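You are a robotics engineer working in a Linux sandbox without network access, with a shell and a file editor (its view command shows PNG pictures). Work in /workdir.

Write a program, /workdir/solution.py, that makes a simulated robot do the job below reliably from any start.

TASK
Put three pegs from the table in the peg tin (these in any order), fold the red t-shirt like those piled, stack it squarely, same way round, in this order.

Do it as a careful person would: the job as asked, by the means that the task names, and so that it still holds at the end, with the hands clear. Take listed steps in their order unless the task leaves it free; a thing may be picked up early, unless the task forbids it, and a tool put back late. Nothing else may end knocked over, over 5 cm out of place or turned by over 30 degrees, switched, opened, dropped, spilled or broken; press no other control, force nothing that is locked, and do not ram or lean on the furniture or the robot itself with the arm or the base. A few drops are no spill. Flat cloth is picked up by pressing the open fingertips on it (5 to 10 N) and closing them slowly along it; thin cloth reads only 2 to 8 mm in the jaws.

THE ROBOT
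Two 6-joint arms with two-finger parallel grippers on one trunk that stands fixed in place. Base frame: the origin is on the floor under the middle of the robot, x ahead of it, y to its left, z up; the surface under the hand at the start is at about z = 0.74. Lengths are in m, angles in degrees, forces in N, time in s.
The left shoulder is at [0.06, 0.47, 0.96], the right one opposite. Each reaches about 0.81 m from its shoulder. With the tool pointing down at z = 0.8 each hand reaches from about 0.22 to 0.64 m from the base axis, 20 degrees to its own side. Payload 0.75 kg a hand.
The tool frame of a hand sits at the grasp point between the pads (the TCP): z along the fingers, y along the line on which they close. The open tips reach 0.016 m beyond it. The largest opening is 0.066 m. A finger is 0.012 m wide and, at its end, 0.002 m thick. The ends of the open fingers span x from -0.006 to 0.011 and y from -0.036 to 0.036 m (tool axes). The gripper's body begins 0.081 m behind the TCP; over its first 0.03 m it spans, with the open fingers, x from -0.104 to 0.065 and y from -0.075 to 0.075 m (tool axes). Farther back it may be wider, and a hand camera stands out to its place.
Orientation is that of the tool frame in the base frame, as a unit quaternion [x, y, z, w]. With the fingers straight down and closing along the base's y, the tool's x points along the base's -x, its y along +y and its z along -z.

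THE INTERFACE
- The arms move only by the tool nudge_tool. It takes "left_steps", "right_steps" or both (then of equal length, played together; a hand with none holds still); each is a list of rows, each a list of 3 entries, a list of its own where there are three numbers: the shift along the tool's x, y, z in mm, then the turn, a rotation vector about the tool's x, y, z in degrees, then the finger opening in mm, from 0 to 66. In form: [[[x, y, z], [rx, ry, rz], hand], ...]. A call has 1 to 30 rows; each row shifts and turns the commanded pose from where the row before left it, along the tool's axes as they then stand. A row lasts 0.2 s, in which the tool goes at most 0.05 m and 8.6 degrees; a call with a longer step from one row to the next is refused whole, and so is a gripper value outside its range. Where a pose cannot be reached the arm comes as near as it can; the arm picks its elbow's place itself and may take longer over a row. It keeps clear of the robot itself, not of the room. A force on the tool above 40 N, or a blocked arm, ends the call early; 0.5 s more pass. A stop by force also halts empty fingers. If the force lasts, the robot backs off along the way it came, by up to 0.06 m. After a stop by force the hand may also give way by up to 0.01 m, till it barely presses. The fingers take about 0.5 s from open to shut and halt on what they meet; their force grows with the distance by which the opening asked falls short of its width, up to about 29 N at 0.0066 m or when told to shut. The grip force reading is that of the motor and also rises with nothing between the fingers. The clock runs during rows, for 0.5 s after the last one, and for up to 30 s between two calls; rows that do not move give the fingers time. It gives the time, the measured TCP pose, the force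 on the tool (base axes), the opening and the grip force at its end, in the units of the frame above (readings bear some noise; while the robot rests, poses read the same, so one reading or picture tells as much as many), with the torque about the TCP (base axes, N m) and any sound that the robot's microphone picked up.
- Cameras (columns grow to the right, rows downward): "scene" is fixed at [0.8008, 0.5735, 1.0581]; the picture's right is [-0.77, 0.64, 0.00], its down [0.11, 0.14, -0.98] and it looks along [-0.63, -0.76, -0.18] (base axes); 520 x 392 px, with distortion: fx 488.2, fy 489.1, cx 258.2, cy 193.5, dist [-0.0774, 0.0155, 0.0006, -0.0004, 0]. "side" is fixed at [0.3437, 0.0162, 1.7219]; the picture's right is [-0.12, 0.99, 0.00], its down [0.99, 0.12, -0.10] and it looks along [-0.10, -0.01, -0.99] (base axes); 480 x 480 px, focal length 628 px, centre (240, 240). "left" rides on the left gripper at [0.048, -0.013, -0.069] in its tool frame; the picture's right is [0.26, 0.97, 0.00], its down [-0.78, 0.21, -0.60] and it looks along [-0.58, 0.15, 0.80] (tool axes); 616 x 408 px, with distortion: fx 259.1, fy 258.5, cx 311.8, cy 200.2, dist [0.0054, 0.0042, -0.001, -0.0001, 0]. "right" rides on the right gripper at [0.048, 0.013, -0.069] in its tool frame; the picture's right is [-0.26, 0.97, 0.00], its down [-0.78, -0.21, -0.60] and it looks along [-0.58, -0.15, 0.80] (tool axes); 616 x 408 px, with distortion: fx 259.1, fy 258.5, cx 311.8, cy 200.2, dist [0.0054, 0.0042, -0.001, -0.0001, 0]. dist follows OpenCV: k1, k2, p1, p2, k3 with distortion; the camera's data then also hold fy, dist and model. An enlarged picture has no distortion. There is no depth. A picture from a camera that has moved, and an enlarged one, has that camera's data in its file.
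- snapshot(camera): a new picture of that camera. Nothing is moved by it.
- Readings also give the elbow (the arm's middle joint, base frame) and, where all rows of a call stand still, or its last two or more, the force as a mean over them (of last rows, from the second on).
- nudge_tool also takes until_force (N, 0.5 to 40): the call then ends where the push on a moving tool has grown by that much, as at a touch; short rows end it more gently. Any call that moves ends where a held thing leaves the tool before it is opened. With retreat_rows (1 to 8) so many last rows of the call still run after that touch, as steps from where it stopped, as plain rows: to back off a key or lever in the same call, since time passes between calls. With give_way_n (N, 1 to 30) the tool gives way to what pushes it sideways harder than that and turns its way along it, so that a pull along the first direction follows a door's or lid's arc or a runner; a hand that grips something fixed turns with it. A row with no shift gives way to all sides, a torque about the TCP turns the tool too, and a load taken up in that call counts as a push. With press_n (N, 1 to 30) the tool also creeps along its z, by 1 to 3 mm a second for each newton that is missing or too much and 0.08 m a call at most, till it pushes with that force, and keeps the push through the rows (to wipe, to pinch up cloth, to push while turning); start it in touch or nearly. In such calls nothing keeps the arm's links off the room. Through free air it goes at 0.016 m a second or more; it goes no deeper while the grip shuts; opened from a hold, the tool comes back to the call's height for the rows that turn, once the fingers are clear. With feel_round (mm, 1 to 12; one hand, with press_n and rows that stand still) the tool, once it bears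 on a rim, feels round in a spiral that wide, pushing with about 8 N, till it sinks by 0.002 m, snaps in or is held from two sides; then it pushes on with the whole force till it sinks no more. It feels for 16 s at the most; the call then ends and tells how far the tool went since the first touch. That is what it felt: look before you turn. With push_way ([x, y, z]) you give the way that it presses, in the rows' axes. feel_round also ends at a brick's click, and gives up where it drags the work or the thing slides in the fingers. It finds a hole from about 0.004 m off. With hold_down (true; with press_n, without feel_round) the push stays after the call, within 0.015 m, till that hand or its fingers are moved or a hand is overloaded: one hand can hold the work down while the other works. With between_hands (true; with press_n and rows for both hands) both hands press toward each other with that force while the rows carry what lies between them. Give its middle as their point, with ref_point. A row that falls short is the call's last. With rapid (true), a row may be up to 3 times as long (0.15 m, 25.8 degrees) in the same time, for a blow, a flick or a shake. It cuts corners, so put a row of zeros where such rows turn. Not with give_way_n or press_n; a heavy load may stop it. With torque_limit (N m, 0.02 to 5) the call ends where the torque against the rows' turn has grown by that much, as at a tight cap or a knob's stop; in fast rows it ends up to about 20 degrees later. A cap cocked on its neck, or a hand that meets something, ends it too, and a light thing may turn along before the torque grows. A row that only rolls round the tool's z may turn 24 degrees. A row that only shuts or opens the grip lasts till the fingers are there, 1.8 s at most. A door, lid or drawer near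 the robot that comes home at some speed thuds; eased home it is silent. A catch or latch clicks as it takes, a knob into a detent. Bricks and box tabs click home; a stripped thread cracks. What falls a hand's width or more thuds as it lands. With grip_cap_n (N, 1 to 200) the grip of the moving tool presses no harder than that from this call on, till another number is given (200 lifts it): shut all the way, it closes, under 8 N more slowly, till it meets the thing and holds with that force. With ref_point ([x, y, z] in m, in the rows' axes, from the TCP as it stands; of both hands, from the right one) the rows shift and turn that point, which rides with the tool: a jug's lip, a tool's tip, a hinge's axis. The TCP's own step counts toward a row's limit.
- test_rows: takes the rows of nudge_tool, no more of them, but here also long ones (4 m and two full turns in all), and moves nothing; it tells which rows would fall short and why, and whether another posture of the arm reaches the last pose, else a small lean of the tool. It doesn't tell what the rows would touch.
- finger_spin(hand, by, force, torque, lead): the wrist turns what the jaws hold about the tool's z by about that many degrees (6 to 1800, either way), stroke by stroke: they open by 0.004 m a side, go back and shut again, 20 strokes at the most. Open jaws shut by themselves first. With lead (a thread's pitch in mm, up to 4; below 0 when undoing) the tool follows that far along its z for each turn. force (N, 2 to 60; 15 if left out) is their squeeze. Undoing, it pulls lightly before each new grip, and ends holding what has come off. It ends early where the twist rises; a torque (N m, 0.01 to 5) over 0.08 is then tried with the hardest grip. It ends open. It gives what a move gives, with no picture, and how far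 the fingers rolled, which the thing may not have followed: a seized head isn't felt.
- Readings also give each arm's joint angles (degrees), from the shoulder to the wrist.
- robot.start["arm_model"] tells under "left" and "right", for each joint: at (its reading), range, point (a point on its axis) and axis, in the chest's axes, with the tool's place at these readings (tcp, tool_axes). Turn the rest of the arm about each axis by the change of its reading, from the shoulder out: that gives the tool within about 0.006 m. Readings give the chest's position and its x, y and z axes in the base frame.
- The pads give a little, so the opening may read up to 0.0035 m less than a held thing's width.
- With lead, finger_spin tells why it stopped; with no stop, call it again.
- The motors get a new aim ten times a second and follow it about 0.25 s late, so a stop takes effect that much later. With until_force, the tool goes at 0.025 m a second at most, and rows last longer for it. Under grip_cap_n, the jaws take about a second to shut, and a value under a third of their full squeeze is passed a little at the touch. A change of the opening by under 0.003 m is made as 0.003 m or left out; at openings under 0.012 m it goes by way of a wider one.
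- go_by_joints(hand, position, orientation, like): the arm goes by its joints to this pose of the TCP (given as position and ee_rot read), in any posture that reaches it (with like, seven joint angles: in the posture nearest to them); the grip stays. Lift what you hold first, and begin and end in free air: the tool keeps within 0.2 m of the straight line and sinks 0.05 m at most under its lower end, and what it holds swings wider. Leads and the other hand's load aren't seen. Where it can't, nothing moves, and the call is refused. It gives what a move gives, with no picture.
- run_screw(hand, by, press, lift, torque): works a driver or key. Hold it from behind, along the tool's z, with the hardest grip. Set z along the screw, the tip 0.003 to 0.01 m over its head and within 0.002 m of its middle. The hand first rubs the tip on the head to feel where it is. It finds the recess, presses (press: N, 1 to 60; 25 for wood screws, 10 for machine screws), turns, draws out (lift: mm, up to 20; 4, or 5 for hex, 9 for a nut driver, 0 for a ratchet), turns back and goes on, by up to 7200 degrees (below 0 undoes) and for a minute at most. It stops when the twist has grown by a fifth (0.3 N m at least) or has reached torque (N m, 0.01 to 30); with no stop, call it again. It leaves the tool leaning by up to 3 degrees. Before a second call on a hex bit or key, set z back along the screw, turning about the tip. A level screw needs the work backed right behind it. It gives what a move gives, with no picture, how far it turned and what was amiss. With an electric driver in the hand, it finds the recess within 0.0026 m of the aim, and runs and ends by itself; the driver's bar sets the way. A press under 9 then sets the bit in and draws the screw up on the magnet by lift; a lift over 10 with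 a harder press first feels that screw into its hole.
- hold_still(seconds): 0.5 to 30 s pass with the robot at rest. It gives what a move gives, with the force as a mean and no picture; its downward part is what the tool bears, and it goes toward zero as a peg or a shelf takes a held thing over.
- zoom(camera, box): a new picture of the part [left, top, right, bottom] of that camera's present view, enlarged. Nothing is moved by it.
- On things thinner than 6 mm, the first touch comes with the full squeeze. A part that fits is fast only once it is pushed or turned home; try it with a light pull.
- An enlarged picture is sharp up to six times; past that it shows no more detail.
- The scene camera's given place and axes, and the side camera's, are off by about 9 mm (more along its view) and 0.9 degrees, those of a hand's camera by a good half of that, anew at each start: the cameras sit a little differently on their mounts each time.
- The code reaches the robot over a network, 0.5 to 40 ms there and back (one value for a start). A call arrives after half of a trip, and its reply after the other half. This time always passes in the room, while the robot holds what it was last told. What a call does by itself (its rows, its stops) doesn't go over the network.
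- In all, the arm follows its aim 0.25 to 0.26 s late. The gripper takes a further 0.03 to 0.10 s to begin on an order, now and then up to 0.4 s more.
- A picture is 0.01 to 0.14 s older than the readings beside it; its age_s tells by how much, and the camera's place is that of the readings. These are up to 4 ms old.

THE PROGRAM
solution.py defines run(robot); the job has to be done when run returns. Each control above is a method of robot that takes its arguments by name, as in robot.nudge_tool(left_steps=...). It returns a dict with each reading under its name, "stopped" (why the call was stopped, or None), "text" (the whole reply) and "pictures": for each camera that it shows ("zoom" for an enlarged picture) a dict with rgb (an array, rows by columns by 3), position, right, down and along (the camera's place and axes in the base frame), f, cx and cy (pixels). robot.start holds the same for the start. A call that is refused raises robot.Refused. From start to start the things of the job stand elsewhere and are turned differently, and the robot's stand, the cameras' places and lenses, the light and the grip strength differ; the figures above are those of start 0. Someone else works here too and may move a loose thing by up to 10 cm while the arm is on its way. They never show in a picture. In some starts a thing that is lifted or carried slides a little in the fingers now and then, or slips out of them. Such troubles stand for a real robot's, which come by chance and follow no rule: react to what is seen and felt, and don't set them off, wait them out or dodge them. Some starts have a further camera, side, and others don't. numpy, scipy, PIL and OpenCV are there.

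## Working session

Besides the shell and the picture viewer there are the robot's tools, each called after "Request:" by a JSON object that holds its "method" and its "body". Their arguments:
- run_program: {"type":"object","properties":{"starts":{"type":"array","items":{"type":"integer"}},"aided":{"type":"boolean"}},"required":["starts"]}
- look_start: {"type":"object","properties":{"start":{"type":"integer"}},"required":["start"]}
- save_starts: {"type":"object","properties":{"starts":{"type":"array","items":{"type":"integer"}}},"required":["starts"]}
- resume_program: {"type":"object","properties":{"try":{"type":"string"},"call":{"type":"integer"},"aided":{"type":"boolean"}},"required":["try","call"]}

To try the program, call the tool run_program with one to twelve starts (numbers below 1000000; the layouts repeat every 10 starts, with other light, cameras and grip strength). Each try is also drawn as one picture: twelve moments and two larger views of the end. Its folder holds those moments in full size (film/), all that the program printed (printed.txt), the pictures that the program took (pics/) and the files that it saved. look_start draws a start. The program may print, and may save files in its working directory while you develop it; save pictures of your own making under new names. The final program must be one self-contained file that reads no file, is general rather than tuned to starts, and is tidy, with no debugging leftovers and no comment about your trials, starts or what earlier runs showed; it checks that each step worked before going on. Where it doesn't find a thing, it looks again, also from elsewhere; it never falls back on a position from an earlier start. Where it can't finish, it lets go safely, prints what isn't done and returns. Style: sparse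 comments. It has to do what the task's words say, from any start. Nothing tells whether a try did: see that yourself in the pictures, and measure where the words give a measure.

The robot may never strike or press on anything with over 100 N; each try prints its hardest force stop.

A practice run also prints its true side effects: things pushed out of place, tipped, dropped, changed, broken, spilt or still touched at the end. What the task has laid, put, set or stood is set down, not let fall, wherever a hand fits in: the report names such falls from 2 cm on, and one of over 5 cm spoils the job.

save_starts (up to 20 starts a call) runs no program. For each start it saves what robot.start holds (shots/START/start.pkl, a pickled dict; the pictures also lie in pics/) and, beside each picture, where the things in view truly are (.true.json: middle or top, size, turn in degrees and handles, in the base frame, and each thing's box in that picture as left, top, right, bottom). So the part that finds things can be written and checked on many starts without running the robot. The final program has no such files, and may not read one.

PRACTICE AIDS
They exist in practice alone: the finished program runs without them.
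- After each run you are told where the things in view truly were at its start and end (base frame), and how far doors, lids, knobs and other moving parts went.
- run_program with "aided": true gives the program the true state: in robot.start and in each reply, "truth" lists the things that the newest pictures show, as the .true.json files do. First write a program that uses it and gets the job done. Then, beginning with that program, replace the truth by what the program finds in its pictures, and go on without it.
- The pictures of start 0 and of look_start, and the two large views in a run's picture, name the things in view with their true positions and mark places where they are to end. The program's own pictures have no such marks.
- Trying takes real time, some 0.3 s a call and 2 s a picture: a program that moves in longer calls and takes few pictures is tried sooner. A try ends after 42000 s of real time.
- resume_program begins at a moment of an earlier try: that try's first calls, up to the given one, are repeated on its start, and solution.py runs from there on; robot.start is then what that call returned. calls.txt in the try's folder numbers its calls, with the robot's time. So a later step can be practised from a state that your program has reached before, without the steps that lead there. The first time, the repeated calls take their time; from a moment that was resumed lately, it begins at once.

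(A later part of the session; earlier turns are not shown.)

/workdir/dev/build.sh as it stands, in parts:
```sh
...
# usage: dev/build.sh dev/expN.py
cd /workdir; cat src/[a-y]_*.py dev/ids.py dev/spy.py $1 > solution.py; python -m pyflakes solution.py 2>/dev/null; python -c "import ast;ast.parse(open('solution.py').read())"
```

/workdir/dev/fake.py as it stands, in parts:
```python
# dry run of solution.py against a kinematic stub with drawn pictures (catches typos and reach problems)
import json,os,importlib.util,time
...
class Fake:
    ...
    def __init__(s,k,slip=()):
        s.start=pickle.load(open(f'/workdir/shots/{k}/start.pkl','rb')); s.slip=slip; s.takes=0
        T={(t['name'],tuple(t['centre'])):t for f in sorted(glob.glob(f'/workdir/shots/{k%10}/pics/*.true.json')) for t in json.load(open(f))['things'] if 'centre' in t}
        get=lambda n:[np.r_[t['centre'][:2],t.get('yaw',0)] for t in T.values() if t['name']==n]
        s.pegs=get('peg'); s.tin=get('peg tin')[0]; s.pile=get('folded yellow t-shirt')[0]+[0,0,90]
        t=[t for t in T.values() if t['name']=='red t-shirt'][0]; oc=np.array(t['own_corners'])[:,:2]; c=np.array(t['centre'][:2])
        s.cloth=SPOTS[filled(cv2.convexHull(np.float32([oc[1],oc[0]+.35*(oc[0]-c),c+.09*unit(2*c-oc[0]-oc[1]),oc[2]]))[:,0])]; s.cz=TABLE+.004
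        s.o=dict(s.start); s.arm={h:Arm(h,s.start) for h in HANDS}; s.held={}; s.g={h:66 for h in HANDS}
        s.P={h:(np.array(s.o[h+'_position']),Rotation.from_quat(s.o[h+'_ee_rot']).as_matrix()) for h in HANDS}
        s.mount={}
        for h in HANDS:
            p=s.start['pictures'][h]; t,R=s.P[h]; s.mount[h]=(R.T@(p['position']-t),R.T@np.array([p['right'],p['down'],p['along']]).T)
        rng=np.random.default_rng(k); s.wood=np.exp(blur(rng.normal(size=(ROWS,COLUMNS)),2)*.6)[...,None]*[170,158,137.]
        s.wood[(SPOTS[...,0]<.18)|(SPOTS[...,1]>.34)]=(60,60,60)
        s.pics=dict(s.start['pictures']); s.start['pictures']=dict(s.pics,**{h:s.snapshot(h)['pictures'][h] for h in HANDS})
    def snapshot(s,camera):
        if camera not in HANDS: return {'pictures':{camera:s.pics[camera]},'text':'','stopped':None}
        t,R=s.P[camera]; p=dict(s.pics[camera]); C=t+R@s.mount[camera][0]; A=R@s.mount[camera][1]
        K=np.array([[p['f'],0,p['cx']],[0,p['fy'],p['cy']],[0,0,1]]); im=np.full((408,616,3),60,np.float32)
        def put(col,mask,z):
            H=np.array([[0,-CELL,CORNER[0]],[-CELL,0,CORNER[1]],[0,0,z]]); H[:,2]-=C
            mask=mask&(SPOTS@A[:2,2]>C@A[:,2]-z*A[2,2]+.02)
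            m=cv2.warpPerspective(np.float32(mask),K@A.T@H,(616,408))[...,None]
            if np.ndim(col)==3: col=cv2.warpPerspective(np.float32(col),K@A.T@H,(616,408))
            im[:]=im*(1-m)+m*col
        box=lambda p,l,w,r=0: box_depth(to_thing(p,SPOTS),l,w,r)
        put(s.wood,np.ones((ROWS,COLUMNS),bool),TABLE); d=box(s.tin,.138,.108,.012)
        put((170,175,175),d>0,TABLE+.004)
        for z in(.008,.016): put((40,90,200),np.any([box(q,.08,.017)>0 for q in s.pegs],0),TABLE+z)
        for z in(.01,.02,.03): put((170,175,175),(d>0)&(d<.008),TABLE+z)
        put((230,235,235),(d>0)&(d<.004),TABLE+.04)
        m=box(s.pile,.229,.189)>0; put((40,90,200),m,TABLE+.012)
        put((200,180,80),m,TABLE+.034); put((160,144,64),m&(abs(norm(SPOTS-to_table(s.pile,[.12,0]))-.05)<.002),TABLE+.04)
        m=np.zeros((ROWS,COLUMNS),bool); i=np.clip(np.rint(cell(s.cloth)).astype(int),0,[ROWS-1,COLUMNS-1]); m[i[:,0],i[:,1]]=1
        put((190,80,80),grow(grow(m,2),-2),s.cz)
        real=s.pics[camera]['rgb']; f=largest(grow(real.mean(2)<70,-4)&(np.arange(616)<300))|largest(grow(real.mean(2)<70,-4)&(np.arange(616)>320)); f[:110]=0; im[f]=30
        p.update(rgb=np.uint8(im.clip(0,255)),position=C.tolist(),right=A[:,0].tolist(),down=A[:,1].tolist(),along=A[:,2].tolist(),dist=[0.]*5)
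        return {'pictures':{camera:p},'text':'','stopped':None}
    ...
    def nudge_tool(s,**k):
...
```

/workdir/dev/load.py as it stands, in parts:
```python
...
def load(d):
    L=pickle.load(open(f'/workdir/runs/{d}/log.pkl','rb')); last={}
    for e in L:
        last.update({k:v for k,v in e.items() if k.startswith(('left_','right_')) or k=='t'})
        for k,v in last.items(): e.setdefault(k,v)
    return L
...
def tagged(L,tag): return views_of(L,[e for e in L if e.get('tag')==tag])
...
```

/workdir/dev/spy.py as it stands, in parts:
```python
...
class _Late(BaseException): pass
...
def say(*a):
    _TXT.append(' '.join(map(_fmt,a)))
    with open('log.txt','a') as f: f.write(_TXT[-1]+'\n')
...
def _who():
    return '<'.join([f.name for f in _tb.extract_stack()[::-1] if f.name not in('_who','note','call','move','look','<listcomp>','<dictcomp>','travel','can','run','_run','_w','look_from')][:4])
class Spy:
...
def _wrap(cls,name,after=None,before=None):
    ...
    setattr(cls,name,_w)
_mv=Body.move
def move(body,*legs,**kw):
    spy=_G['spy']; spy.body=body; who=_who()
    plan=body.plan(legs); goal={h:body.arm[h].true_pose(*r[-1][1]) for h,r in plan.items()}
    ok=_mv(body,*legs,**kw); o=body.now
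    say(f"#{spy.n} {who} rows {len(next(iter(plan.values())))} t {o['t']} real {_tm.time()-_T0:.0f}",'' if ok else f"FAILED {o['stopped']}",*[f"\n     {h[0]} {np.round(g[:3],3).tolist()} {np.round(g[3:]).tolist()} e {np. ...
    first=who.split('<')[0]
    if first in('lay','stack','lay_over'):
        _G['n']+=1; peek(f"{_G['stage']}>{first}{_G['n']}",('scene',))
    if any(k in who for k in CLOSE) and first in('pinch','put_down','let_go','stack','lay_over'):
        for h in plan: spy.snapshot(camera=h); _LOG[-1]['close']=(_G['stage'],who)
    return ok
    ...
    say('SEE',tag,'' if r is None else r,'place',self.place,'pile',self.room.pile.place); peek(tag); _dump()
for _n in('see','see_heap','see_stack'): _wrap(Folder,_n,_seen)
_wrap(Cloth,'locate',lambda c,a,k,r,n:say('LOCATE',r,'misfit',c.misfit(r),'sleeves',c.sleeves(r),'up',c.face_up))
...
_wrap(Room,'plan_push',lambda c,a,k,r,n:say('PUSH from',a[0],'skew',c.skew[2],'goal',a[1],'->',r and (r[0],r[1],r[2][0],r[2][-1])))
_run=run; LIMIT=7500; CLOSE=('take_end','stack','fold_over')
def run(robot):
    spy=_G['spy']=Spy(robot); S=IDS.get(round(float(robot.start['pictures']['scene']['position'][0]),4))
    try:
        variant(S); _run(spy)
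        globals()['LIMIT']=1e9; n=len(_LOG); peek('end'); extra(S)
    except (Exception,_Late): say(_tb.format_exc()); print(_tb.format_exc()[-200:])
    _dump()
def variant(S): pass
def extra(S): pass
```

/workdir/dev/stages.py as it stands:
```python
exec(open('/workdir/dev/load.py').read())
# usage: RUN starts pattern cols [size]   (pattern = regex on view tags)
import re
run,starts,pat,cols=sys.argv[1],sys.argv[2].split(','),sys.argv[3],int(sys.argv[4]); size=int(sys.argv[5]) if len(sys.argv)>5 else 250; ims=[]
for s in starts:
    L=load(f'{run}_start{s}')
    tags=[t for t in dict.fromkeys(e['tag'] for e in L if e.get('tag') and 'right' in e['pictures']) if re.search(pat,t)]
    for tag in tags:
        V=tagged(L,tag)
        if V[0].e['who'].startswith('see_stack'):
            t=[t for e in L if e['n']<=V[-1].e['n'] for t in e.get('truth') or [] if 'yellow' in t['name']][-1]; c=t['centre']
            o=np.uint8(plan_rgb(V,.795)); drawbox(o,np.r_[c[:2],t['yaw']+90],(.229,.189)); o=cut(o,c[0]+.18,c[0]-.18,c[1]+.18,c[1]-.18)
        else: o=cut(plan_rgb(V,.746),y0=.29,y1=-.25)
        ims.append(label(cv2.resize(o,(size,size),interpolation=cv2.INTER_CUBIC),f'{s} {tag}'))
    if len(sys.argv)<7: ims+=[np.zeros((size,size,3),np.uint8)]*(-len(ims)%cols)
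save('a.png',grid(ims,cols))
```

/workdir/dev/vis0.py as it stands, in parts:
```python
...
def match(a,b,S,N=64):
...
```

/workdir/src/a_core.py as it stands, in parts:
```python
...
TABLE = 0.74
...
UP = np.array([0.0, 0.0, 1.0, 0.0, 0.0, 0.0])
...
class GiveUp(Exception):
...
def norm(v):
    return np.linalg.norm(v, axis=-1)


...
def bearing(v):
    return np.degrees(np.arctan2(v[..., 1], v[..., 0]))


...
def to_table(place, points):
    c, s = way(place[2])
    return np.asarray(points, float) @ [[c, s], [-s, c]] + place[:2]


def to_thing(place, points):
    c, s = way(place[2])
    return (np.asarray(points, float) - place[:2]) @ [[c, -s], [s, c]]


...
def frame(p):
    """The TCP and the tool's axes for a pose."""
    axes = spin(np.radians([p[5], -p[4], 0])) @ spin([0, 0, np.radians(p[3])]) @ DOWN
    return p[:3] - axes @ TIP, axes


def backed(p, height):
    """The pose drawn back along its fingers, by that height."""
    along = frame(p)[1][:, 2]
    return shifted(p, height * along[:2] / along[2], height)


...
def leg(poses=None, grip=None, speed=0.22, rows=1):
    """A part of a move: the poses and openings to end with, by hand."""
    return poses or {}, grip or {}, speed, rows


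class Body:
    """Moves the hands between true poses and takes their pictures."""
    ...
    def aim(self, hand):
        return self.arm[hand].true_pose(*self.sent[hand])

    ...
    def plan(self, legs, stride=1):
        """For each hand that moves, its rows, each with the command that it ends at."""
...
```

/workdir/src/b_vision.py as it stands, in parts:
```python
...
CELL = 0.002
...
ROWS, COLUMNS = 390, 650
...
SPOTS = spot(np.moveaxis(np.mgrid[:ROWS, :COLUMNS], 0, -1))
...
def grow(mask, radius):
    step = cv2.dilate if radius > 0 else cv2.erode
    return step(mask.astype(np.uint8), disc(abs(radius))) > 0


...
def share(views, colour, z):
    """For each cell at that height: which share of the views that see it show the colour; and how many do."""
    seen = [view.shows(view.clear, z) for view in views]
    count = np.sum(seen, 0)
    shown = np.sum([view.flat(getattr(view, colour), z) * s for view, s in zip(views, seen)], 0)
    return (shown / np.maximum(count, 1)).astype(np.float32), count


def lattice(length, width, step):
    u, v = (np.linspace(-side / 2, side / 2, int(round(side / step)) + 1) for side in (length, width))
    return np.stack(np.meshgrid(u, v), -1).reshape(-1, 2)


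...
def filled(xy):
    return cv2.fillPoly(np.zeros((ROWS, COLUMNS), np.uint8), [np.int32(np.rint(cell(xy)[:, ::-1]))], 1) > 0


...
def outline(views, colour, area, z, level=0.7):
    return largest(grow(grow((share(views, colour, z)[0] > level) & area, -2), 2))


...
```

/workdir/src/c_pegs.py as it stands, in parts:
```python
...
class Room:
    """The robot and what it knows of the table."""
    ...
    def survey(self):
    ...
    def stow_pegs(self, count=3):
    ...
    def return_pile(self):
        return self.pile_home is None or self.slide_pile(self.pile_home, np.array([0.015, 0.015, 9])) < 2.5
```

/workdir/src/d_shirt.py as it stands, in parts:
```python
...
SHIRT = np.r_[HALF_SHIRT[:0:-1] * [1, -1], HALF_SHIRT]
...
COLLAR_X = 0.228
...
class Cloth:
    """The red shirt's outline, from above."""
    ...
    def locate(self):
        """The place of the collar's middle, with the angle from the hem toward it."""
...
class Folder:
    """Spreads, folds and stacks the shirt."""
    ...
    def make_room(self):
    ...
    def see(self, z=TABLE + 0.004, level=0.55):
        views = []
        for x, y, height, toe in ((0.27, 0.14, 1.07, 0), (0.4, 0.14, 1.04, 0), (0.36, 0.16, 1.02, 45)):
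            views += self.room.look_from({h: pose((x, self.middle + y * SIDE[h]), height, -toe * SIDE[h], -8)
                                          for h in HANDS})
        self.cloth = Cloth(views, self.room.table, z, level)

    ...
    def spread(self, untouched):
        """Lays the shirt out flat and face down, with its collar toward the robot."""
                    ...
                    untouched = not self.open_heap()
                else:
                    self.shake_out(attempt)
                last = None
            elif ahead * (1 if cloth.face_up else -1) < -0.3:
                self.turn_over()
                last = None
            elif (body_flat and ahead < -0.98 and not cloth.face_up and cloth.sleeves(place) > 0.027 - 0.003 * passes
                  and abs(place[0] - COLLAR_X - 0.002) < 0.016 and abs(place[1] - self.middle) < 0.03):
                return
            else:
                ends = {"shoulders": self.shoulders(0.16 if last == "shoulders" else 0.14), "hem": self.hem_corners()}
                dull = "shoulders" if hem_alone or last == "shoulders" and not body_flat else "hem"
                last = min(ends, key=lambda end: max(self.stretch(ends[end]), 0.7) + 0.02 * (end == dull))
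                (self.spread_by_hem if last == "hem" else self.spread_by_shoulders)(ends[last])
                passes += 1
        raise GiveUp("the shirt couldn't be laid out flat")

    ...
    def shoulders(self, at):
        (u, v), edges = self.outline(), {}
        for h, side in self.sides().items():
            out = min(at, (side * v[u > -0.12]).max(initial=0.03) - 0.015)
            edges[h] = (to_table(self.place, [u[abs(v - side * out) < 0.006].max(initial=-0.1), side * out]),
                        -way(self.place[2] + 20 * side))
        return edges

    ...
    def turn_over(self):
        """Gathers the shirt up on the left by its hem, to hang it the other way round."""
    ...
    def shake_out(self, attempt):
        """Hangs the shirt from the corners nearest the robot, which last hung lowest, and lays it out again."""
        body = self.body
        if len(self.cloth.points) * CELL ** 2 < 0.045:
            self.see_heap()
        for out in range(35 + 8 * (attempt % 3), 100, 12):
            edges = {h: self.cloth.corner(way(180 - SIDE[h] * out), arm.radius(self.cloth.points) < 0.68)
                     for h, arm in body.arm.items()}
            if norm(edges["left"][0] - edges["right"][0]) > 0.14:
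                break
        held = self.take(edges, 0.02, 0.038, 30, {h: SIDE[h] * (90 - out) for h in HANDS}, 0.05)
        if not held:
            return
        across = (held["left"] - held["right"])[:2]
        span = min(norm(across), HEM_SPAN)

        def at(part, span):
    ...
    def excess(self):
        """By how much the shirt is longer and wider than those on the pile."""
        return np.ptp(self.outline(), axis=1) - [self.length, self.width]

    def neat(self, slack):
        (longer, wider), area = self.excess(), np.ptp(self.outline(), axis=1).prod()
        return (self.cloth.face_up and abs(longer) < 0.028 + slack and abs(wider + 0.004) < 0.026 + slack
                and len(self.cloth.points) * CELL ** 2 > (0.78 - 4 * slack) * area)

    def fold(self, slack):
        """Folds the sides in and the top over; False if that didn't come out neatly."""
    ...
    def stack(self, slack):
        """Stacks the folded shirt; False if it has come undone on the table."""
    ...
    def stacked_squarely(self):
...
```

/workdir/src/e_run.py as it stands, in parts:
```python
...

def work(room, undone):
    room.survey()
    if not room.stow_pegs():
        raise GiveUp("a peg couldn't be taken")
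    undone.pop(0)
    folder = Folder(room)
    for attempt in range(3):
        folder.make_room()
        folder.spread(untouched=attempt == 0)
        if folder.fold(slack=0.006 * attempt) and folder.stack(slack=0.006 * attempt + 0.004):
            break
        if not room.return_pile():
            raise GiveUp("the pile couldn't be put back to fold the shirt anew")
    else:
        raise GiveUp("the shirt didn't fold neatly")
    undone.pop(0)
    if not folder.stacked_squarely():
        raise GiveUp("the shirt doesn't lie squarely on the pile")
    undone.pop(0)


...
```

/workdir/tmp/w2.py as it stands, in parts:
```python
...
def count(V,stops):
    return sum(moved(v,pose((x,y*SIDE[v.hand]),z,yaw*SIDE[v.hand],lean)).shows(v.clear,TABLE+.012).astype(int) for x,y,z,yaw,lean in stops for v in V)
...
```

```bash
cd /workdir && python - <<'E'
s=open('src/e_run.py').read()
i=s.index('def work('); j=s.index('    try:\n        work')
s=s[:i]+'''STEPS = ["pegs in the tin", "shirt folded", "shirt stacked"]


def work(room, undone):
    room.survey()
    if not room.stow_pegs():
        raise GiveUp("a peg couldn't be taken")
    folder = Folder(room)
    for slack in (0, 0.006, 0.012):
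        undone[:] = STEPS[1:]
        if not room.return_pile():
            raise GiveUp("the pile couldn't be put back to fold the shirt anew")
        folder.make_room()
        folder.spread(untouched=not slack)
        if folder.fold(slack):
            undone[:] = STEPS[2:]
            if folder.stack(slack + 0.004):
                break
    else:
        raise GiveUp("the shirt didn't stay neatly folded")
    if not folder.stacked_squarely():
        raise GiveUp("the shirt doesn't lie squarely on the pile")
    undone.clear()


def run(robot):
    room, undone = Room(robot), list(STEPS)
'''+s[j:]
open('src/e_run.py','w').write(s.rstrip()+'\n')
s=open('dev/spy.py').read()
s=s.replace("if first in('lay','stack','lay_over'):","if first in('hang','lower','draw_onto_pile','lay_over','turn_over','shake_out'):")
s=s.replace("first in('pinch','put_down','let_go','stack','lay_over')","first in('pinch',)")
s=s.replace("for _n in('see','see_heap','see_stack')","for _n in('see','see_heap','stacked_squarely')")
s=s.replace("    ok=_mv(body,*legs,**kw); o=body.now\n","""    hit=None
    for f in FAULTS:
        if _re.match(f[0],who):
            f[1]-=1
            if f[1]==0: hit=f
    ok=_slip(body,plan,hit) if hit else _mv(body,*legs,**kw); o=body.now
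""")
s=s.replace("_mv=Body.move\n","""_mv=Body.move; FAULTS=[]
import re as _re
def _slip(body,plan,f):
    n=max(int(f[2]*len(next(iter(plan.values())))),1); say('FAULT',f,n)
    body.now=body.robot.nudge_tool(**{h+'_steps':[r for r,_ in rows[:n]] for h,rows in plan.items()})
    for h,rows in plan.items(): (_,_,body.grip[h]),body.sent[h]=rows[n-1]
    hs=[h for h in f[3] if h in plan]; here={h:body.aim(h) for h in hs}
    _mv(body,leg({h:p+.003*UP for h,p in here.items()},dict.fromkeys(hs,30),rows=2),leg({h:backed(p,.03*abs(frame(p)[1][2,2])) for h,p in here.items()},rows=3),leg({h:backed(p,.04*abs(frame(p)[1][2,2])) for h,p in here.items()},dict.fromkeys(hs,0),rows=3))
    return False
""")
s=s.replace("_run=run; LIMIT=7500; CLOSE=('take_end','stack','fold_over')","""_wrap(Folder,'neat',lambda c,a,k,r,n:say('NEAT',r,c.excess(),'fill',len(c.cloth.points)*CELL**2/np.ptp(c.outline(),axis=1).prod(),c.cloth.face_up))
_run=run; LIMIT=7500; CLOSE=('take_end',)""")
s=s.replace("if f.name not in('_who',","if f.name not in('<lambda>','_slip','_who',")
open('dev/spy.py','w').write(s)
s=open('dev/stages.py').read().replace("startswith('see_stack')","startswith('stacked_sq')"); open('dev/stages.py','w').write(s)
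open('dev/exp18.py','w').write('''def variant(S):
    L,R=('left',),('right',)
    V={42:[['hang<lay<spread_by_shoulders',1,.85,R]],
       43:[['hang<lay<lay_away',1,.7,L]],
       45:[['lay_over<fold_side',1,.5,L],['lay_over<fold_over',1,.35,R]],
       48:[['draw_onto_pile',1,.55,L]],
       49:[['hang<lay<lay_away',1,.8,L+R]],
       50:[['lay_over<fold_over',1,.62,L]],
       51:[['place_peg',1,.5,R],['lower<lay<lay_away',1,.45,R]]}.get(S,[])
    FAULTS.extend(V); say('VARIANT',S,V)
    if S==44:
        swap=Folder.swap_hands
        def once(self,held,yaw):
            Folder.swap_hands=swap
            return held
        Folder.swap_hands=once
''')
E
cat dev/ids.py | cut -c1-300; cat src/e_run.py; python - <<'E'
exec(open('/workdir/dev/load.py').read())
for s in (28,30,31,32,33,34,35,38,39):
    L=load(f'017_start{s}')
    tag=[t for t in dict.fromkeys(e['tag'] for e in L if e.get('tag')) if 'work' in t and '>' not in t][-1]
    V=[v for v in tagged(L,tag) if v.hand=='right']
    line=[l for l in open(f'/workdir/runs/017_start{s}/log.txt') if l.startswith('SEE '+tag)][0]
    est=np.array(eval(line.split('pile')[1]))
    c=Cloth(V,np.ones((ROWS,COLUMNS),bool),.794,.6); p=to_thing(est,c.points)
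    print(s,c.face_up,(share(V,'yellow',.794)[0][grow(c.mask,-4)]>.35).sum(),(1e3*(np.r_[p.max(0),-p.min(0)]-[.118,.0975]*2)).round(), [l for l in open(f'/workdir/runs/017_start{s}/log.txt') if l.startswith('pile')][0][:60])
E
```

```text
IDS={0.8008: 0, 1.2731: 1, 1.221: 2, 0.8521: 3, 1.1736: 4, 0.7854: 5, 0.6925: 6, 0.9332: 7, 1.0234: 8, 1.1689: 9, 1.0603: 10, 1.5006: 11, 1.2394: 12, 0.9826: 13, 1.0272: 14, 1.3301: 15, 1.1309: 16, 0.6559: 17, 1.083: 18, 0.8615: 19, 0.6858: 20, 1.2409: 21, 1.2165: 22, 0.9083: 23, 1.235: 24, 0.9652: 


# ---------------------------------------------------------------- the job

STEPS = ["pegs in the tin", "shirt folded", "shirt stacked"]


def work(room, undone):
    room.survey()
    if not room.stow_pegs():
        raise GiveUp("a peg couldn't be taken")
    folder = Folder(room)
    for slack in (0, 0.006, 0.012):
        undone[:] = STEPS[1:]
        if not room.return_pile():
            raise GiveUp("the pile couldn't be put back to fold the shirt anew")
        folder.make_room()
        folder.spread(untouched=not slack)
        if folder.fold(slack):
            undone[:] = STEPS[2:]
            if folder.stack(slack + 0.004):
                break
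    else:
        raise GiveUp("the shirt didn't stay neatly folded")
    if not folder.stacked_squarely():
        raise GiveUp("the shirt doesn't lie squarely on the pile")
    undone.clear()


def run(robot):
    room, undone = Room(robot), list(STEPS)
    try:
        work(room, undone)
    except GiveUp as reason:
        print(f"Stopped: {reason}.")
    for name, put_back in (("pile back in its place", room.return_pile), ("tin back in its place", room.return_tin)):
        try:
            if not put_back():
                undone.append(name)
        except GiveUp:
            undone.append(name)
    room.body.travel({h: pose((0.3, 0.2 * SIDE[h]), 1.05, 0) for h in HANDS}, dict.fromkeys(HANDS, OPEN))
    print("Not done: " + ", ".join(undone) + "." if undone else "Done.")
28 True 387 [  2.  -1.  -4. -12.] pile [0.455, -0.404, 19.392] 0.222 0.182 0.778 tin [0.462, -
30 True 408 [-1.  3. -3.  0.] pile [0.382, -0.447, 2.905] 0.221 0.183 0.778 tin [0.489, -0
31 True 440 [-0.  7. -3. -2.] pile [0.429, -0.459, -3.128] 0.222 0.184 0.778 tin [0.697, -
32 True 438 [ 19.   4. -19.   3.] pile [0.38, -0.491, 28.481] 0.223 0.185 0.778 tin [0.662, -0
33 True 379 [ 3.  4. -1.  1.] pile [0.418, -0.396, -4.413] 0.222 0.183 0.778 tin [0.447, -
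34 True 394 [ 4. 10. -9. -9.] pile [0.481, -0.377, -11.495] 0.221 0.183 0.778 tin [0.72, -
35 True 405 [ 8.  4. -1.  8.] pile [0.396, -0.429, 14.506] 0.222 0.184 0.778 tin [0.43, -0
38 True 442 [-1. -8.  5. -6.] pile [0.453, -0.404, 19.508] 0.224 0.183 0.778 tin [0.461, -
39 True 364 [  1.  -8. -12.   1.] pile [0.378, -0.341, 17.647] 0.218 0.183 0.782 tin [0.661, -
```

Request:
{"method": "save_starts", "body": {"starts": [40,41,42,43,44,45,46,47,48,49,50,51,52,53,54,55,56,57,58,59]}}

```text
shots/40: start.pkl, pics/000_scene.true.json, pics/000_right.true.json, pics/000_left.true.json, pics/000_side.true.json
shots/41: start.pkl, pics/000_scene.true.json, pics/000_right.true.json, pics/000_left.true.json, pics/000_side.true.json
shots/42: start.pkl, pics/000_scene.true.json, pics/000_right.true.json, pics/000_left.true.json, pics/000_side.true.json
shots/43: start.pkl, pics/000_scene.true.json, pics/000_right.true.json, pics/000_left.true.json, pics/000_side.true.json
shots/44: start.pkl, pics/000_scene.true.json, pics/000_right.true.json, pics/000_left.true.json, pics/000_side.true.json
shots/45: start.pkl, pics/000_scene.true.json, pics/000_right.true.json, pics/000_left.true.json, pics/000_side.true.json
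shots/46: start.pkl, pics/000_scene.true.json, pics/000_right.true.json, pics/000_left.true.json, pics/000_side.true.json
shots/47: start.pkl, pics/000_scene.true.json, pics/000_right.true.json, pics/000_left.true.json, pics/000_side.true.json
shots/48: start.pkl, pics/000_scene.true.json, pics/000_right.true.json, pics/000_left.true.json, pics/000_side.true.json
shots/49: start.pkl, pics/000_scene.true.json, pics/000_right.true.json, pics/000_left.true.json, pics/000_side.true.json
shots/50: start.pkl, pics/000_scene.true.json, pics/000_right.true.json, pics/000_left.true.json, pics/000_side.true.json
shots/51: start.pkl, pics/000_scene.true.json, pics/000_right.true.json, pics/000_left.true.json, pics/000_side.true.json
shots/52: start.pkl, pics/000_scene.true.json, pics/000_right.true.json, pics/000_left.true.json, pics/000_side.true.json
shots/53: start.pkl, pics/000_scene.true.json, pics/000_right.true.json, pics/000_left.true.json, pics/000_side.true.json
shots/54: start.pkl, pics/000_scene.true.json, pics/000_right.true.json, pics/000_left.true.json, pics/000_side.true.json
shots/55: start.pkl, pics/000_scene.true.json, pics/000_right.true.json, pics/000_left.true.json, pics/000_side.true.json
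shots/56: start.pkl, pics/000_scene.true.json, pics/000_right.true.json, pics/000_left.true.json, pics/000_side.true.json
shots/57: start.pkl, pics/000_scene.true.json, pics/000_right.true.json, pics/000_left.true.json, pics/000_side.true.json
shots/58: start.pkl, pics/000_scene.true.json, pics/000_right.true.json, pics/000_left.true.json, pics/000_side.true.json
shots/59: start.pkl, pics/000_scene.true.json, pics/000_right.true.json, pics/000_left.true.json, pics/000_side.true.json
```

```bash
cd /workdir && python - <<'E'
import pickle
I={}
for k in range(60):
    s=pickle.load(open(f'shots/{k}/start.pkl','rb')); key=round(float(s['pictures']['scene']['position'][0]),4)
    if key in I: print('clash',k,I[key])
    I[key]=k
    if 'side' not in s['pictures']: print('no side',k)
open('dev/ids.py','w').write(f'IDS={I}\n')
s=open('src/d_shirt.py').read()
a="abs(longer) < 0.028 + slack and abs(wider + 0.004) < 0.026 + slack"
assert a in s
open('src/d_shirt.py','w').write(s.replace(a,"abs(longer - 0.005) < 0.026 + slack and abs(wider) < 0.024 + slack"))
s=open('dev/fake.py').read()
a="        put((190,80,80),grow(grow(m,2),-2),s.cz)\n"
s=s.replace(a,a+"        if np.ptp(s.cloth,axis=0).max()<.28 and .03<m.sum()*CELL**2 and (s.cloth[:,0].mean()>.5 or s.cz>TABLE+.04): put((220,200,90),norm(SPOTS-s.cloth.mean(0))<.025,s.cz+.002)\n")
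open('dev/fake.py','w').write(s)
E
bash dev/build.sh dev/exp18.py; (timeout 500 python dev/fake.py 41,47,44 > tmp/f1.txt 2>&1 &); timeout 500 python dev/fake.py 46,42,48 > tmp/f2.txt 2>&1; sleep 20; cut -c1-260 tmp/f1.txt tmp/f2.txt
```

```text
Done.
41 sim 387.5 real 62 cloth [-0.113 -0.093] [0.113 0.093] pegs in 3
Done.
47 sim 349.3 real 56 cloth [-0.113 -0.093] [0.113 0.093] pegs in 3
Done.
44 sim 356.6 real 59 cloth [-0.113 -0.093] [0.113 0.093] pegs in 3
Done.
46 sim 360.9 real 57 cloth [-0.113 -0.093] [0.113 0.093] pegs in 3
Stopped: the shirt couldn't be laid out flat.
Not done: shirt folded, shirt stacked, tin back in its place.
42 sim 475.1 real 64 cloth [0.078 0.153] [0.562 0.629] pegs in 3
Done.
48 sim 581.7 real 85 cloth [-0.113 -0.093] [0.113 0.093] pegs in 3
```

```bash
cd /workdir && grep -E "^(SEE|LOCATE|FAULT|NEAT|#[0-9]+ (hang|lower|turn|shake|swap))" runs/fake42/log.txt | cut -c1-150 | head -50; echo; grep -A1 -E "pick_peg" runs/fake47/log.txt | grep -v "^--" | cut -c1-130 | tail -44; grep -E "^(SEE|LOCATE|FAULT|NEAT)" runs/fake44/log.txt | cut -c1-150 | head -20;  grep -E "^(SEE|FAULT|NEAT)" runs/fake48/log.txt | cut -c1-150 | head -30
```

```text
SEE 1.spread  place None pile [0.374, -0.488, 27.019]
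LOCATE [0.073, 0.157, -165.115] misfit 0.854 sleeves -0.156 up False
SEE 2.open_heap  place [0.073, 0.157, -165.115] pile [0.374, -0.488, 27.019]
#98 swap_hands<open_heap<spread<work rows 19 t 95.9 real 30  
SEE 3.swap_hands  place [0.073, 0.157, -165.115] pile [0.374, -0.488, 27.019]
#115 hang<lay<lay_away<open_heap rows 21 t 114.8 real 32  
#117 lower<lay<lay_away<open_heap rows 15 t 118.3 real 32  
SEE 4.spread  place [0.073, 0.157, -165.115] pile [0.374, -0.488, 27.019]
LOCATE [0.251, 0.006, -177.91] misfit 0.0 sleeves 0.064 up False
FAULT (hang<lay<spread_by_shoulders 0 0.85 (right)) 19
#136 hang<lay<spread_by_shoulders<spread rows 23 t 138.5 real 34 FAILED None 
#138 hang<trail<after_slip<lay rows 15 t 142.0 real 34  
#140 lower<trail<after_slip<lay rows 17 t 145.9 real 34  
SEE 5.spread  place [0.251, 0.006, -177.91] pile [0.374, -0.488, 27.019]
LOCATE [0.293, 0.006, -177.907] misfit 0.0 sleeves 0.064 up False
#158 hang<lay<spread_by_shoulders<spread rows 22 t 164.8 real 36  
#160 lower<lay<spread_by_shoulders<spread rows 18 t 168.9 real 36  
SEE 6.spread  place [0.293, 0.006, -177.907] pile [0.374, -0.488, 27.019]
LOCATE [0.247, 0.007, 177.904] misfit 0.0 sleeves 0.064 up False
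#178 hang<lay<spread_by_shoulders<spread rows 23 t 187.8 real 38  
#180 lower<lay<spread_by_shoulders<spread rows 18 t 191.9 real 39  
SEE 7.spread  place [0.247, 0.007, 177.904] pile [0.374, -0.488, 27.019]
LOCATE [0.247, 0.007, 177.904] misfit 0.0 sleeves 0.064 up False
#198 hang<lay<spread_by_shoulders<spread rows 23 t 210.8 real 41  
#200 lower<lay<spread_by_shoulders<spread rows 18 t 214.9 real 41  
SEE 8.spread  place [0.247, 0.007, 177.904] pile [0.374, -0.488, 27.019]
LOCATE [0.247, 0.007, 177.904] misfit 0.0 sleeves 0.064 up False
#218 hang<lay<spread_by_shoulders<spread rows 23 t 233.8 real 43  
#220 lower<lay<spread_by_shoulders<spread rows 18 t 237.9 real 43  
SEE 9.spread  place [0.247, 0.007, 177.904] pile [0.374, -0.488, 27.019]
LOCATE [0.247, 0.007, 177.904] misfit 0.0 sleeves 0.064 up False
#238 hang<lay<spread_by_shoulders<spread rows 23 t 256.8 real 45  
#240 lower<lay<spread_by_shoulders<spread rows 18 t 260.9 real 45  
SEE 10.spread  place [0.247, 0.007, 177.904] pile [0.374, -0.488, 27.019]
LOCATE [0.247, 0.007, 177.904] misfit 0.0 sleeves 0.064 up False
#258 hang<lay<spread_by_shoulders<spread rows 23 t 279.8 real 47  
#260 lower<lay<spread_by_shoulders<spread rows 18 t 283.9 real 47  
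SEE 11.spread  place [0.247, 0.007, 177.904] pile [0.374, -0.488, 27.019]
LOCATE [0.247, 0.007, 177.904] misfit 0.0 sleeves 0.064 up False
#278 hang<lay<spread_by_shoulders<spread rows 23 t 302.8 real 49  
#280 lower<lay<spread_by_shoulders<spread rows 18 t 306.9 real 49  
SEE 12.spread  place [0.247, 0.007, 177.904] pile [0.374, -0.488, 27.019]
LOCATE [0.247, 0.007, 177.904] misfit 0.0 sleeves 0.064 up False
#298 hang<lay<spread_by_shoulders<spread rows 23 t 325.8 real 51  
#300 lower<lay<spread_by_shoulders<spread rows 18 t 329.9 real 51  
SEE 13.spread  place [0.247, 0.007, 177.904] pile [0.374, -0.488, 27.019]
LOCATE [0.247, 0.007, 177.904] misfit 0.0 sleeves 0.064 up False
#318 hang<lay<spread_by_shoulders<spread rows 23 t 348.8 real 54  
#320 lower<lay<spread_by_shoulders<spread rows 18 t 352.9 real 54  
SEE 14.spread  place [0.247, 0.007, 177.904] pile [0.374, -0.488, 27.019]

#23 aim_at_peg<pick_peg<stow_pegs<work rows 6 t 16.0 real 18  
     l [0.352, 0.17, 1.04] [-76.0, -0.0, 0.0] e [0.0, 0.0, 0.0] F [0.1, -0.2, -0.9] w 66.0 
#25 aim_at_peg<pick_peg<stow_pegs<work rows 2 t 16.9 real 19  
     r [0.295, -0.2, 0.805] [14.0, -0.0, 0.0] e [0.0, 0.0, 0.0] F [-0.5, 0.1, 0.4] w 66.0
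#27 pick_peg<stow_pegs<work<<module> rows 5 t 18.4 real 19  
     r [0.295, -0.2, 0.745] [14.0, -0.0, 0.0] e [0.0, 0.0, 0.0] F [-0.5, 0.1, 0.4] w 36.0
#28 pick_peg<stow_pegs<work<<module> rows 9 t 20.7 real 19  
     r [0.295, -0.2, 0.785] [14.0, -0.0, 0.0] e [0.0, 0.0, 0.0] F [-0.5, 0.1, 0.4] w 14.7
#35 aim_at_peg<pick_peg<stow_pegs<work rows 17 t 30.8 real 20  
     l [0.352, 0.17, 1.04] [-76.0, -0.0, 0.0] e [0.0, 0.0, 0.0] F [0.1, -0.2, -0.9] w 66.0 
#37 aim_at_peg<pick_peg<stow_pegs<work rows 2 t 31.7 real 20  
     r [0.255, -0.085, 0.801] [83.0, -19.0, -4.0] e [0.0, 0.0, 0.0] F [-0.5, 0.1, 0.4] w 66.0
#39 pick_peg<stow_pegs<work<<module> rows 5 t 33.2 real 20  
     r [0.235, -0.089, 0.748] [83.0, -19.0, -4.0] e [0.0, 0.0, 0.0] F [-0.5, 0.1, 0.4] w 36.0
#40 pick_peg<stow_pegs<work<<module> rows 9 t 35.5 real 20  
     r [0.235, -0.089, 0.786] [83.0, -19.0, -4.0] e [0.0, 0.0, 0.0] F [-0.5, 0.1, 0.4] w 14.7
#47 aim_at_peg<pick_peg<stow_pegs<work rows 20 t 47.8 real 21  
     l [0.352, 0.17, 1.04] [-76.0, -0.0, 0.0] e [0.0, 0.0, 0.0] F [0.1, -0.2, -0.9] w 66.0 
#49 aim_at_peg<pick_peg<stow_pegs<work rows 2 t 48.7 real 21  
     r [0.253, -0.226, 0.8] [103.0, -28.0, 16.0] e [0.0, 0.0, 0.0] F [-0.5, 0.1, 0.4] w 66.0
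#51 pick_peg<stow_pegs<work<<module> rows 5 t 50.2 real 21  
     r [0.221, -0.207, 0.75] [103.0, -28.0, 16.0] e [0.0, 0.0, 0.0] F [-0.5, 0.1, 0.4] w 36.0
#52 pick_peg<stow_pegs<work<<module> rows 9 t 52.5 real 21  
     r [0.221, -0.207, 0.788] [103.0, -28.0, 16.0] e [0.0, 0.0, 0.0] F [-0.5, 0.1, 0.4] w 14.7
SEE 1.spread  place None pile [0.49, -0.376, -12.941]
LOCATE [0.629, 0.5, 48.346] misfit 0.872 sleeves -0.156 up False
SEE 2.open_heap  place [0.629, 0.5, 48.346] pile [0.49, -0.376, -12.941]
SEE 3.spread  place [0.629, 0.5, 48.346] pile [0.49, -0.376, -12.941]
LOCATE [0.251, 0.006, -177.906] misfit 0.0 sleeves 0.064 up False
SEE 4.spread  place [0.251, 0.006, -177.906] pile [0.49, -0.376, -12.941]
LOCATE [0.237, 0.006, 177.952] misfit 0.0 sleeves 0.064 up False
SEE 5.fold_side  place [0.237, 0.006, 177.952] pile [0.49, -0.376, -12.941]
SEE 6.fold_side  place [0.237, 0.006, 177.952] pile [0.49, -0.376, -12.941]
SEE 7.fold_side  place [0.237, 0.006, 177.952] pile [0.49, -0.376, -12.941]
SEE 8.fold_side  place [0.237, 0.006, 177.952] pile [0.49, -0.376, -12.941]
SEE 9.see_packet  place [0.237, 0.006, 177.952] pile [0.49, -0.376, -12.941]
NEAT True [0.011, -0.019] fill 0.952 True
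SEE 10.work True place [0.609, -0.003, 180.0] pile [0.332, -0.007, -2.332]
SEE 1.spread  place None pile [0.466, -0.401, 18.071]
SEE 2.open_heap  place [0.597, 0.329, 27.839] pile [0.466, -0.401, 18.071]
SEE 3.swap_hands  place [0.597, 0.329, 27.839] pile [0.466, -0.401, 18.071]
SEE 4.spread  place [0.597, 0.329, 27.839] pile [0.466, -0.401, 18.071]
SEE 5.spread  place [0.251, 0.005, -177.887] pile [0.466, -0.401, 18.071]
SEE 6.fold_side  place [0.236, 0.007, 177.943] pile [0.466, -0.401, 18.071]
SEE 7.fold_side  place [0.236, 0.007, 177.943] pile [0.466, -0.401, 18.071]
SEE 8.fold_side  place [0.236, 0.007, 177.943] pile [0.466, -0.401, 18.071]
SEE 9.fold_side  place [0.236, 0.007, 177.943] pile [0.466, -0.401, 18.071]
SEE 10.see_packet  place [0.236, 0.007, 177.943] pile [0.466, -0.401, 18.071]
NEAT True [0.01, -0.017] fill 0.938 True
FAULT (draw_onto_pile 0 0.55 (left)) 4
SEE 11.see_packet  place [0.609, -0.002, 178.898] pile [0.333, 0.005, 3.816]
NEAT False [0.008, -0.017] fill 0.908 False
SEE 12.spread  place [0.369, 0.005, 175.601] pile [0.465, -0.393, 21.549]
SEE 13.shake_out  place [0.497, -0.023, 4.431] pile [0.465, -0.393, 21.549]
SEE 14.spread  place [0.497, -0.023, 4.431] pile [0.465, -0.393, 21.549]
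SEE 15.spread  place [0.293, 0.006, -177.926] pile [0.465, -0.393, 21.549]
SEE 16.fold_side  place [0.236, 0.007, 177.943] pile [0.465, -0.393, 21.549]
SEE 17.fold_side  place [0.236, 0.007, 177.943] pile [0.465, -0.393, 21.549]
SEE 18.fold_side  place [0.236, 0.007, 177.943] pile [0.465, -0.393, 21.549]
SEE 19.fold_side  place [0.236, 0.007, 177.943] pile [0.465, -0.393, 21.549]
SEE 20.see_packet  place [0.236, 0.007, 177.943] pile [0.465, -0.393, 21.549]
NEAT True [0.01, -0.017] fill 0.938 True
SEE 21.work True place [0.609, -0.002, 178.898] pile [0.334, 0.003, 3.734]
```

```bash
cd /workdir && python - <<'E'
s=open('src/d_shirt.py').read()
for a,b in (('self.shoulders(0.16 if last == "shoulders" else 0.14)','self.shoulders(0.14 + 0.02 * (passes % 2))'),
 ('abs(place[0] - COLLAR_X - 0.002) < 0.016 and abs(place[1] - self.middle) < 0.03):','abs(place[0] - COLLAR_X - 0.002) < 0.015 + 0.001 * passes and abs(place[1] - self.middle) < 0.03):')):
    assert a in s; s=s.replace(a,b)
open('src/d_shirt.py','w').write(s)
E
bash dev/build.sh dev/exp18.py
cat > tmp/w3.py <<'E'
src=open('/workdir/dev/fake.py').read().split("for k in sys.argv[1]")[0]
exec(src)
L=load('017_start29'); table=(SPOTS[...,0]>.15)&(SPOTS[...,0]<.85)&(abs(SPOTS[...,1])<.3)
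shapes={t:Cloth(tagged(L,t),table,TABLE+.004,.55).points for t in ('5.spread','7.spread','11.spread','13.spread','15.spread','17.spread','1.spread')}
shapes['strip']=to_table([.44,.02,3],lattice(.44,.18,.002)); shapes['packet']=to_table([.6,.02,3],lattice(.23,.18,.002))
shapes['thin']=to_table([.45,.12,10],lattice(.46,.1,.002)); shapes['ball']=SPOTS[norm(SPOTS-[.27,0])<.085]
r=Fake(41); room=Room(r); room.survey(); f=Folder(room); room.pegs=[]; r.pegs=[]; r.tin[:2]=(.7,-.35)
tk=Folder.take
def take(self,edges,*a,**k):
    o=tk(self,edges,*a,**k); print('   take',{h:np.r_[e[0],bearing(e[1])].round(3).tolist() for h,e in edges.items()},'->',o and {h:p.round(2).tolist() for h,p in o.items()}); return o
Folder.take=take
for n,(name,pts) in enumerate(shapes.items()):
    r.cloth=pts.copy(); print(name); f.see(); f.shake_out(n)
for name,place,up in (('up near',[.24,0,178],True),('down far',[.68,0,3],False),('down oblique',[.62,.1,40],False)):
    r.cloth=SPOTS[filled(to_table(place,SHIRT))]; print(name); f.see(); f.cloth.face_up=up; f.place=f.cloth.locate(); f.turn_over()
E
timeout 550 python tmp/w3.py 2>&1 | cut -c1-280
```

```text
5.spread
   take {'left': [0.666, 0.249, -100.951], 'right': [0.48, 0.045, 81.895]} -> {'left': [0.66, 0.23, 0.74, 7.0, 20.84, 2.56], 'right': [0.48, 0.06, 0.74, 23.0, 33.14, 14.07]}
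7.spread
   take {'left': [0.372, -0.026, -50.742], 'right': [0.409, -0.173, 44.499]} -> {'left': [0.38, -0.04, 0.74, 67.0, -3.52, -8.28], 'right': [0.42, -0.16, 0.74, -57.0, -9.8, 15.1]}
11.spread
   take {'left': [0.388, 0.166, -50.917], 'right': [0.471, -0.147, 41.649]} -> {'left': [0.4, 0.15, 0.74, 39.0, 0.0, 0.0], 'right': [0.48, -0.14, 0.74, -39.0, 0.0, 0.0]}
13.spread
   take {'left': [0.333, 0.052, -29.584], 'right': [0.388, -0.092, 36.341]} -> {'left': [0.35, 0.04, 0.74, 55.0, 0.0, 0.0], 'right': [0.4, -0.08, 0.74, -55.0, -17.21, 24.57]}
15.spread
   take {'left': [0.364, 0.065, -53.398], 'right': [0.388, -0.124, 58.147]} -> {'left': [0.37, 0.05, 0.74, 65.0, -3.8, -8.16], 'right': [0.4, -0.11, 0.74, -35.0, 0.0, 0.0]}
17.spread
   take {'left': [0.523, 0.109, -51.743], 'right': [0.482, -0.147, 34.649]} -> {'left': [0.53, 0.1, 0.74, 39.0, 6.55, 1.44], 'right': [0.5, -0.14, 0.74, -39.0, 0.0, 0.0]}
1.spread
   take {'left': [0.24, 0.292, -40.767], 'right': [0.306, 0.152, 44.973]} -> {'left': [0.25, 0.28, 0.74, 55.0, -1.72, -2.46], 'right': [0.32, 0.17, 0.74, -85.0, -3.14, 35.86]}
strip
   take {'left': [0.217, 0.097, -42.26], 'right': [0.226, -0.079, 46.911]} -> {'left': [0.23, 0.09, 0.74, 47.0, -12.28, -13.16], 'right': [0.24, -0.07, 0.74, -47.0, -10.23, 10.97]}
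packet
   take {'left': [0.502, 0.102, -46.975], 'right': [0.492, -0.076, 49.339]} -> {'left': [0.51, 0.09, 0.74, 39.0, -2.77, -6.11], 'right': [0.5, -0.06, 0.74, -69.0, 1.73, 3.88]}
thin
   take {'left': [0.645, 0.205, -99.333], 'right': [0.235, 0.032, 61.398]} -> {'left': [0.64, 0.19, 0.74, 7.0, 20.84, 2.56], 'right': [0.24, 0.05, 0.74, -7.0, -2.98, 0.37]}
ball
   take {'left': [0.235, 0.074, -65.802], 'right': [0.238, -0.076, 67.128]} -> {'left': [0.24, 0.06, 0.74, 53.0, -14.44, -19.17], 'right': [0.24, -0.06, 0.74, -53.0, -14.44, 19.17]}
up near
   take {'right': [0.663, -0.169, 132.898], 'left': [0.675, 0.139, -137.102]} -> {'right': [0.65, -0.16, 0.74, 42.9, 17.58, 16.34], 'left': [0.66, 0.13, 0.74, -47.1, 24.51, -26.37]}
   take {'left': [0.551, -0.073, 125.0], 'right': [0.343, -0.051, 55.0]} -> {'left': [0.54, -0.06, 0.75, -75.0, 18.22, -44.81], 'right': [0.35, -0.04, 0.74, -25.0, 27.19, -12.68]}
down far
   take {'right': [0.259, -0.177, 47.999], 'left': [0.243, 0.133, -42.001]} -> {'right': [0.27, -0.16, 0.74, 138.0, 0.0, 0.0], 'left': [0.26, 0.12, 0.74, -132.0, 0.0, 0.0]}
   take {'left': [0.551, -0.073, 125.0], 'right': [0.343, -0.051, 55.0]} -> {'left': [0.54, -0.06, 0.75, -75.0, 18.22, -44.81], 'right': [0.35, -0.04, 0.74, -25.0, 27.19, -12.68]}
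down oblique
   take {'right': [0.39, -0.295, 84.815], 'left': [0.192, -0.056, -5.185]} -> {'right': [0.39, -0.28, 0.74, -5.19, 0.0, 0.0], 'left': [0.23, -0.06, 0.74, -95.19, -14.94, 1.36]}
   take {'left': [0.551, -0.073, 125.0], 'right': [0.343, -0.051, 55.0]} -> {'left': [0.54, -0.06, 0.75, -75.0, 18.22, -44.81], 'right': [0.35, -0.04, 0.74, -25.0, 27.19, -12.68]}
```

```bash
cd /workdir && sed -i 's/edges\["right"\]\[0\]) > 0.14:/edges["right"][0]) > 0.12:/' src/d_shirt.py && grep -n '> 0.12:' src/d_shirt.py && cat >> dev/exp18.py <<'E'
    stop={42:1,43:1,44:1,49:1,51:1,48:2,50:2}.get(S)
    if stop:
        fold=Folder.fold; count=[0]
        def fold2(self,slack):
            count[0]+=1
            if count[0]>=stop: say('SPREAD OK'); print('spread ok; stopped there'); raise _Late()
            return fold(self,slack)
        Folder.fold=fold2
E
sed -i 's/    except (Exception,_Late): say(_tb.format_exc()); print(_tb.format_exc()\[-200:\])/    except _Late: say("LATE")\n    except Exception: say(_tb.format_exc()); print(_tb.format_exc()[-200:])/' dev/spy.py && bash dev/build.sh dev/exp18.py && rm -rf tmp/src_018 && cp -r src tmp/src_018 && cp solution.py tmp/solution_018.py && (timeout 400 python dev/fake.py 49,51 > tmp/f1.txt 2>&1 &) ; timeout 400 python dev/fake.py 45,50 > tmp/f2.txt 2>&1; sleep 10; cut -c1-250 tmp/f1.txt tmp/f2.txt; grep -hE "^(FAULT|NEAT|LATE|SPREAD)" runs/fake{45,49,50,51}/log.txt
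```

```text
406:            if norm(edges["left"][0] - edges["right"][0]) > 0.12:
spread ok; stopped there
49 sim 216.0 real 45 cloth [-0.062  0.144] [0.41  0.595] pegs in 3
spread ok; stopped there
51 sim 192.8 real 43 cloth [-0.234  0.234] [0.206 0.673] pegs in 3
Done.
45 sim 383.5 real 61 cloth [-0.113 -0.093] [0.113 0.093] pegs in 3
Stopped: the pile couldn't be brought within both hands' reach.
Not done: shirt stacked, tin back in its place.
50 sim 379.6 real 58 cloth [0.087 0.304] [0.37  0.519] pegs in 3
FAULT (lay_over<fold_side 0 0.5 (left)) 7
FAULT (lay_over<fold_over 0 0.35 (right)) 8
NEAT True [0.01, -0.017] fill 0.934 True
FAULT (hang<lay<lay_away 0 0.8 (left right)) 16
SPREAD OK
LATE
FAULT (lay_over<fold_over 0 0.62 (left)) 14
NEAT True [0.017, -0.019] fill 0.958 True
FAULT (place_peg 0 0.5 (right)) 3
FAULT (lower<lay<lay_away 0 0.45 (right)) 6
SPREAD OK
LATE
```

```bash
cd /workdir && grep -E "^(PUSH|SEE|NEAT)" runs/fake50/log.txt | cut -c1-220 | tail -12
```

```text
SEE 9.fold_side  place [0.237, 0.006, 177.953] pile [0.38, -0.445, 1.057]
SEE 10.see_packet  place [0.237, 0.006, 177.953] pile [0.38, -0.445, 1.057]
NEAT True [0.017, -0.019] fill 0.958 True
PUSH from [0.38, -0.445, 1.108] skew 0.0 goal [0.251, 0.008, -1.762] -> ([0.344, -0.218, 17.108] right [0.393, -0.569, 0.749, 91.108, -0.425, 21.996] [0.385, -0.314, 0.749, 107.108, -6.472, 21.027])
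PUSH from [0.344, -0.219, 17.108] skew -2.002 goal [0.251, 0.008, 0.24] -> ([0.335, -0.222, 17.108] right [0.483, -0.176, 0.749, 197.108, -21.027, -6.472] [0.454, -0.185, 0.749, 197.108, -21.027, -6.472])
PUSH from [0.336, -0.221, 17.108] skew -1.915 goal [0.251, 0.008, 0.153] -> ([0.327, -0.224, 17.108] right [0.474, -0.179, 0.749, 197.108, -21.027, -6.472] [0.446, -0.188, 0.749, 197.108, -21.027, -6.472])
PUSH from [0.328, -0.224, 17.108] skew -1.984 goal [0.251, 0.008, 0.222] -> ([0.331, -0.233, 17.108] right [0.291, -0.105, 0.749, -72.892, 6.472, -21.027] [0.3, -0.134, 0.749, -72.892, 6.472, -21.027])
PUSH from [0.331, -0.233, 17.108] skew -1.992 goal [0.251, 0.008, 0.23] -> ([0.325, -0.214, 13.108] right [0.337, -0.361, 0.749, 107.108, -6.472, 21.027] [0.318, -0.323, 0.749, 103.108, -4.989, 21.427])
PUSH from [0.326, -0.216, 13.108] skew -1.308 goal [0.251, 0.008, -0.455] -> ([0.328, -0.226, 13.108] right [0.298, -0.095, 0.749, -76.892, 4.989, -21.427] [0.304, -0.124, 0.749, -76.892, 4.989, -21.427])
PUSH from [0.328, -0.225, 13.108] skew -1.262 goal [0.251, 0.008, -0.501] -> ([0.326, -0.216, 13.108] right [0.356, -0.346, 0.749, 103.108, -4.989, 21.427] [0.349, -0.317, 0.749, 103.108, -4.989, 21.427])
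PUSH from [0.326, -0.217, 13.108] skew -1.231 goal [0.38, -0.445, 2.339] -> ([0.37, -0.443, 9.108] right [0.301, -0.095, 0.749, -76.892, 4.989, -21.427] [0.357, -0.339, 0.749, -80.892, 3.482, -21.723])
PUSH from [0.37, -0.443, 9.108] skew -0.805 goal [0.38, -0.445, 1.913] -> None
```

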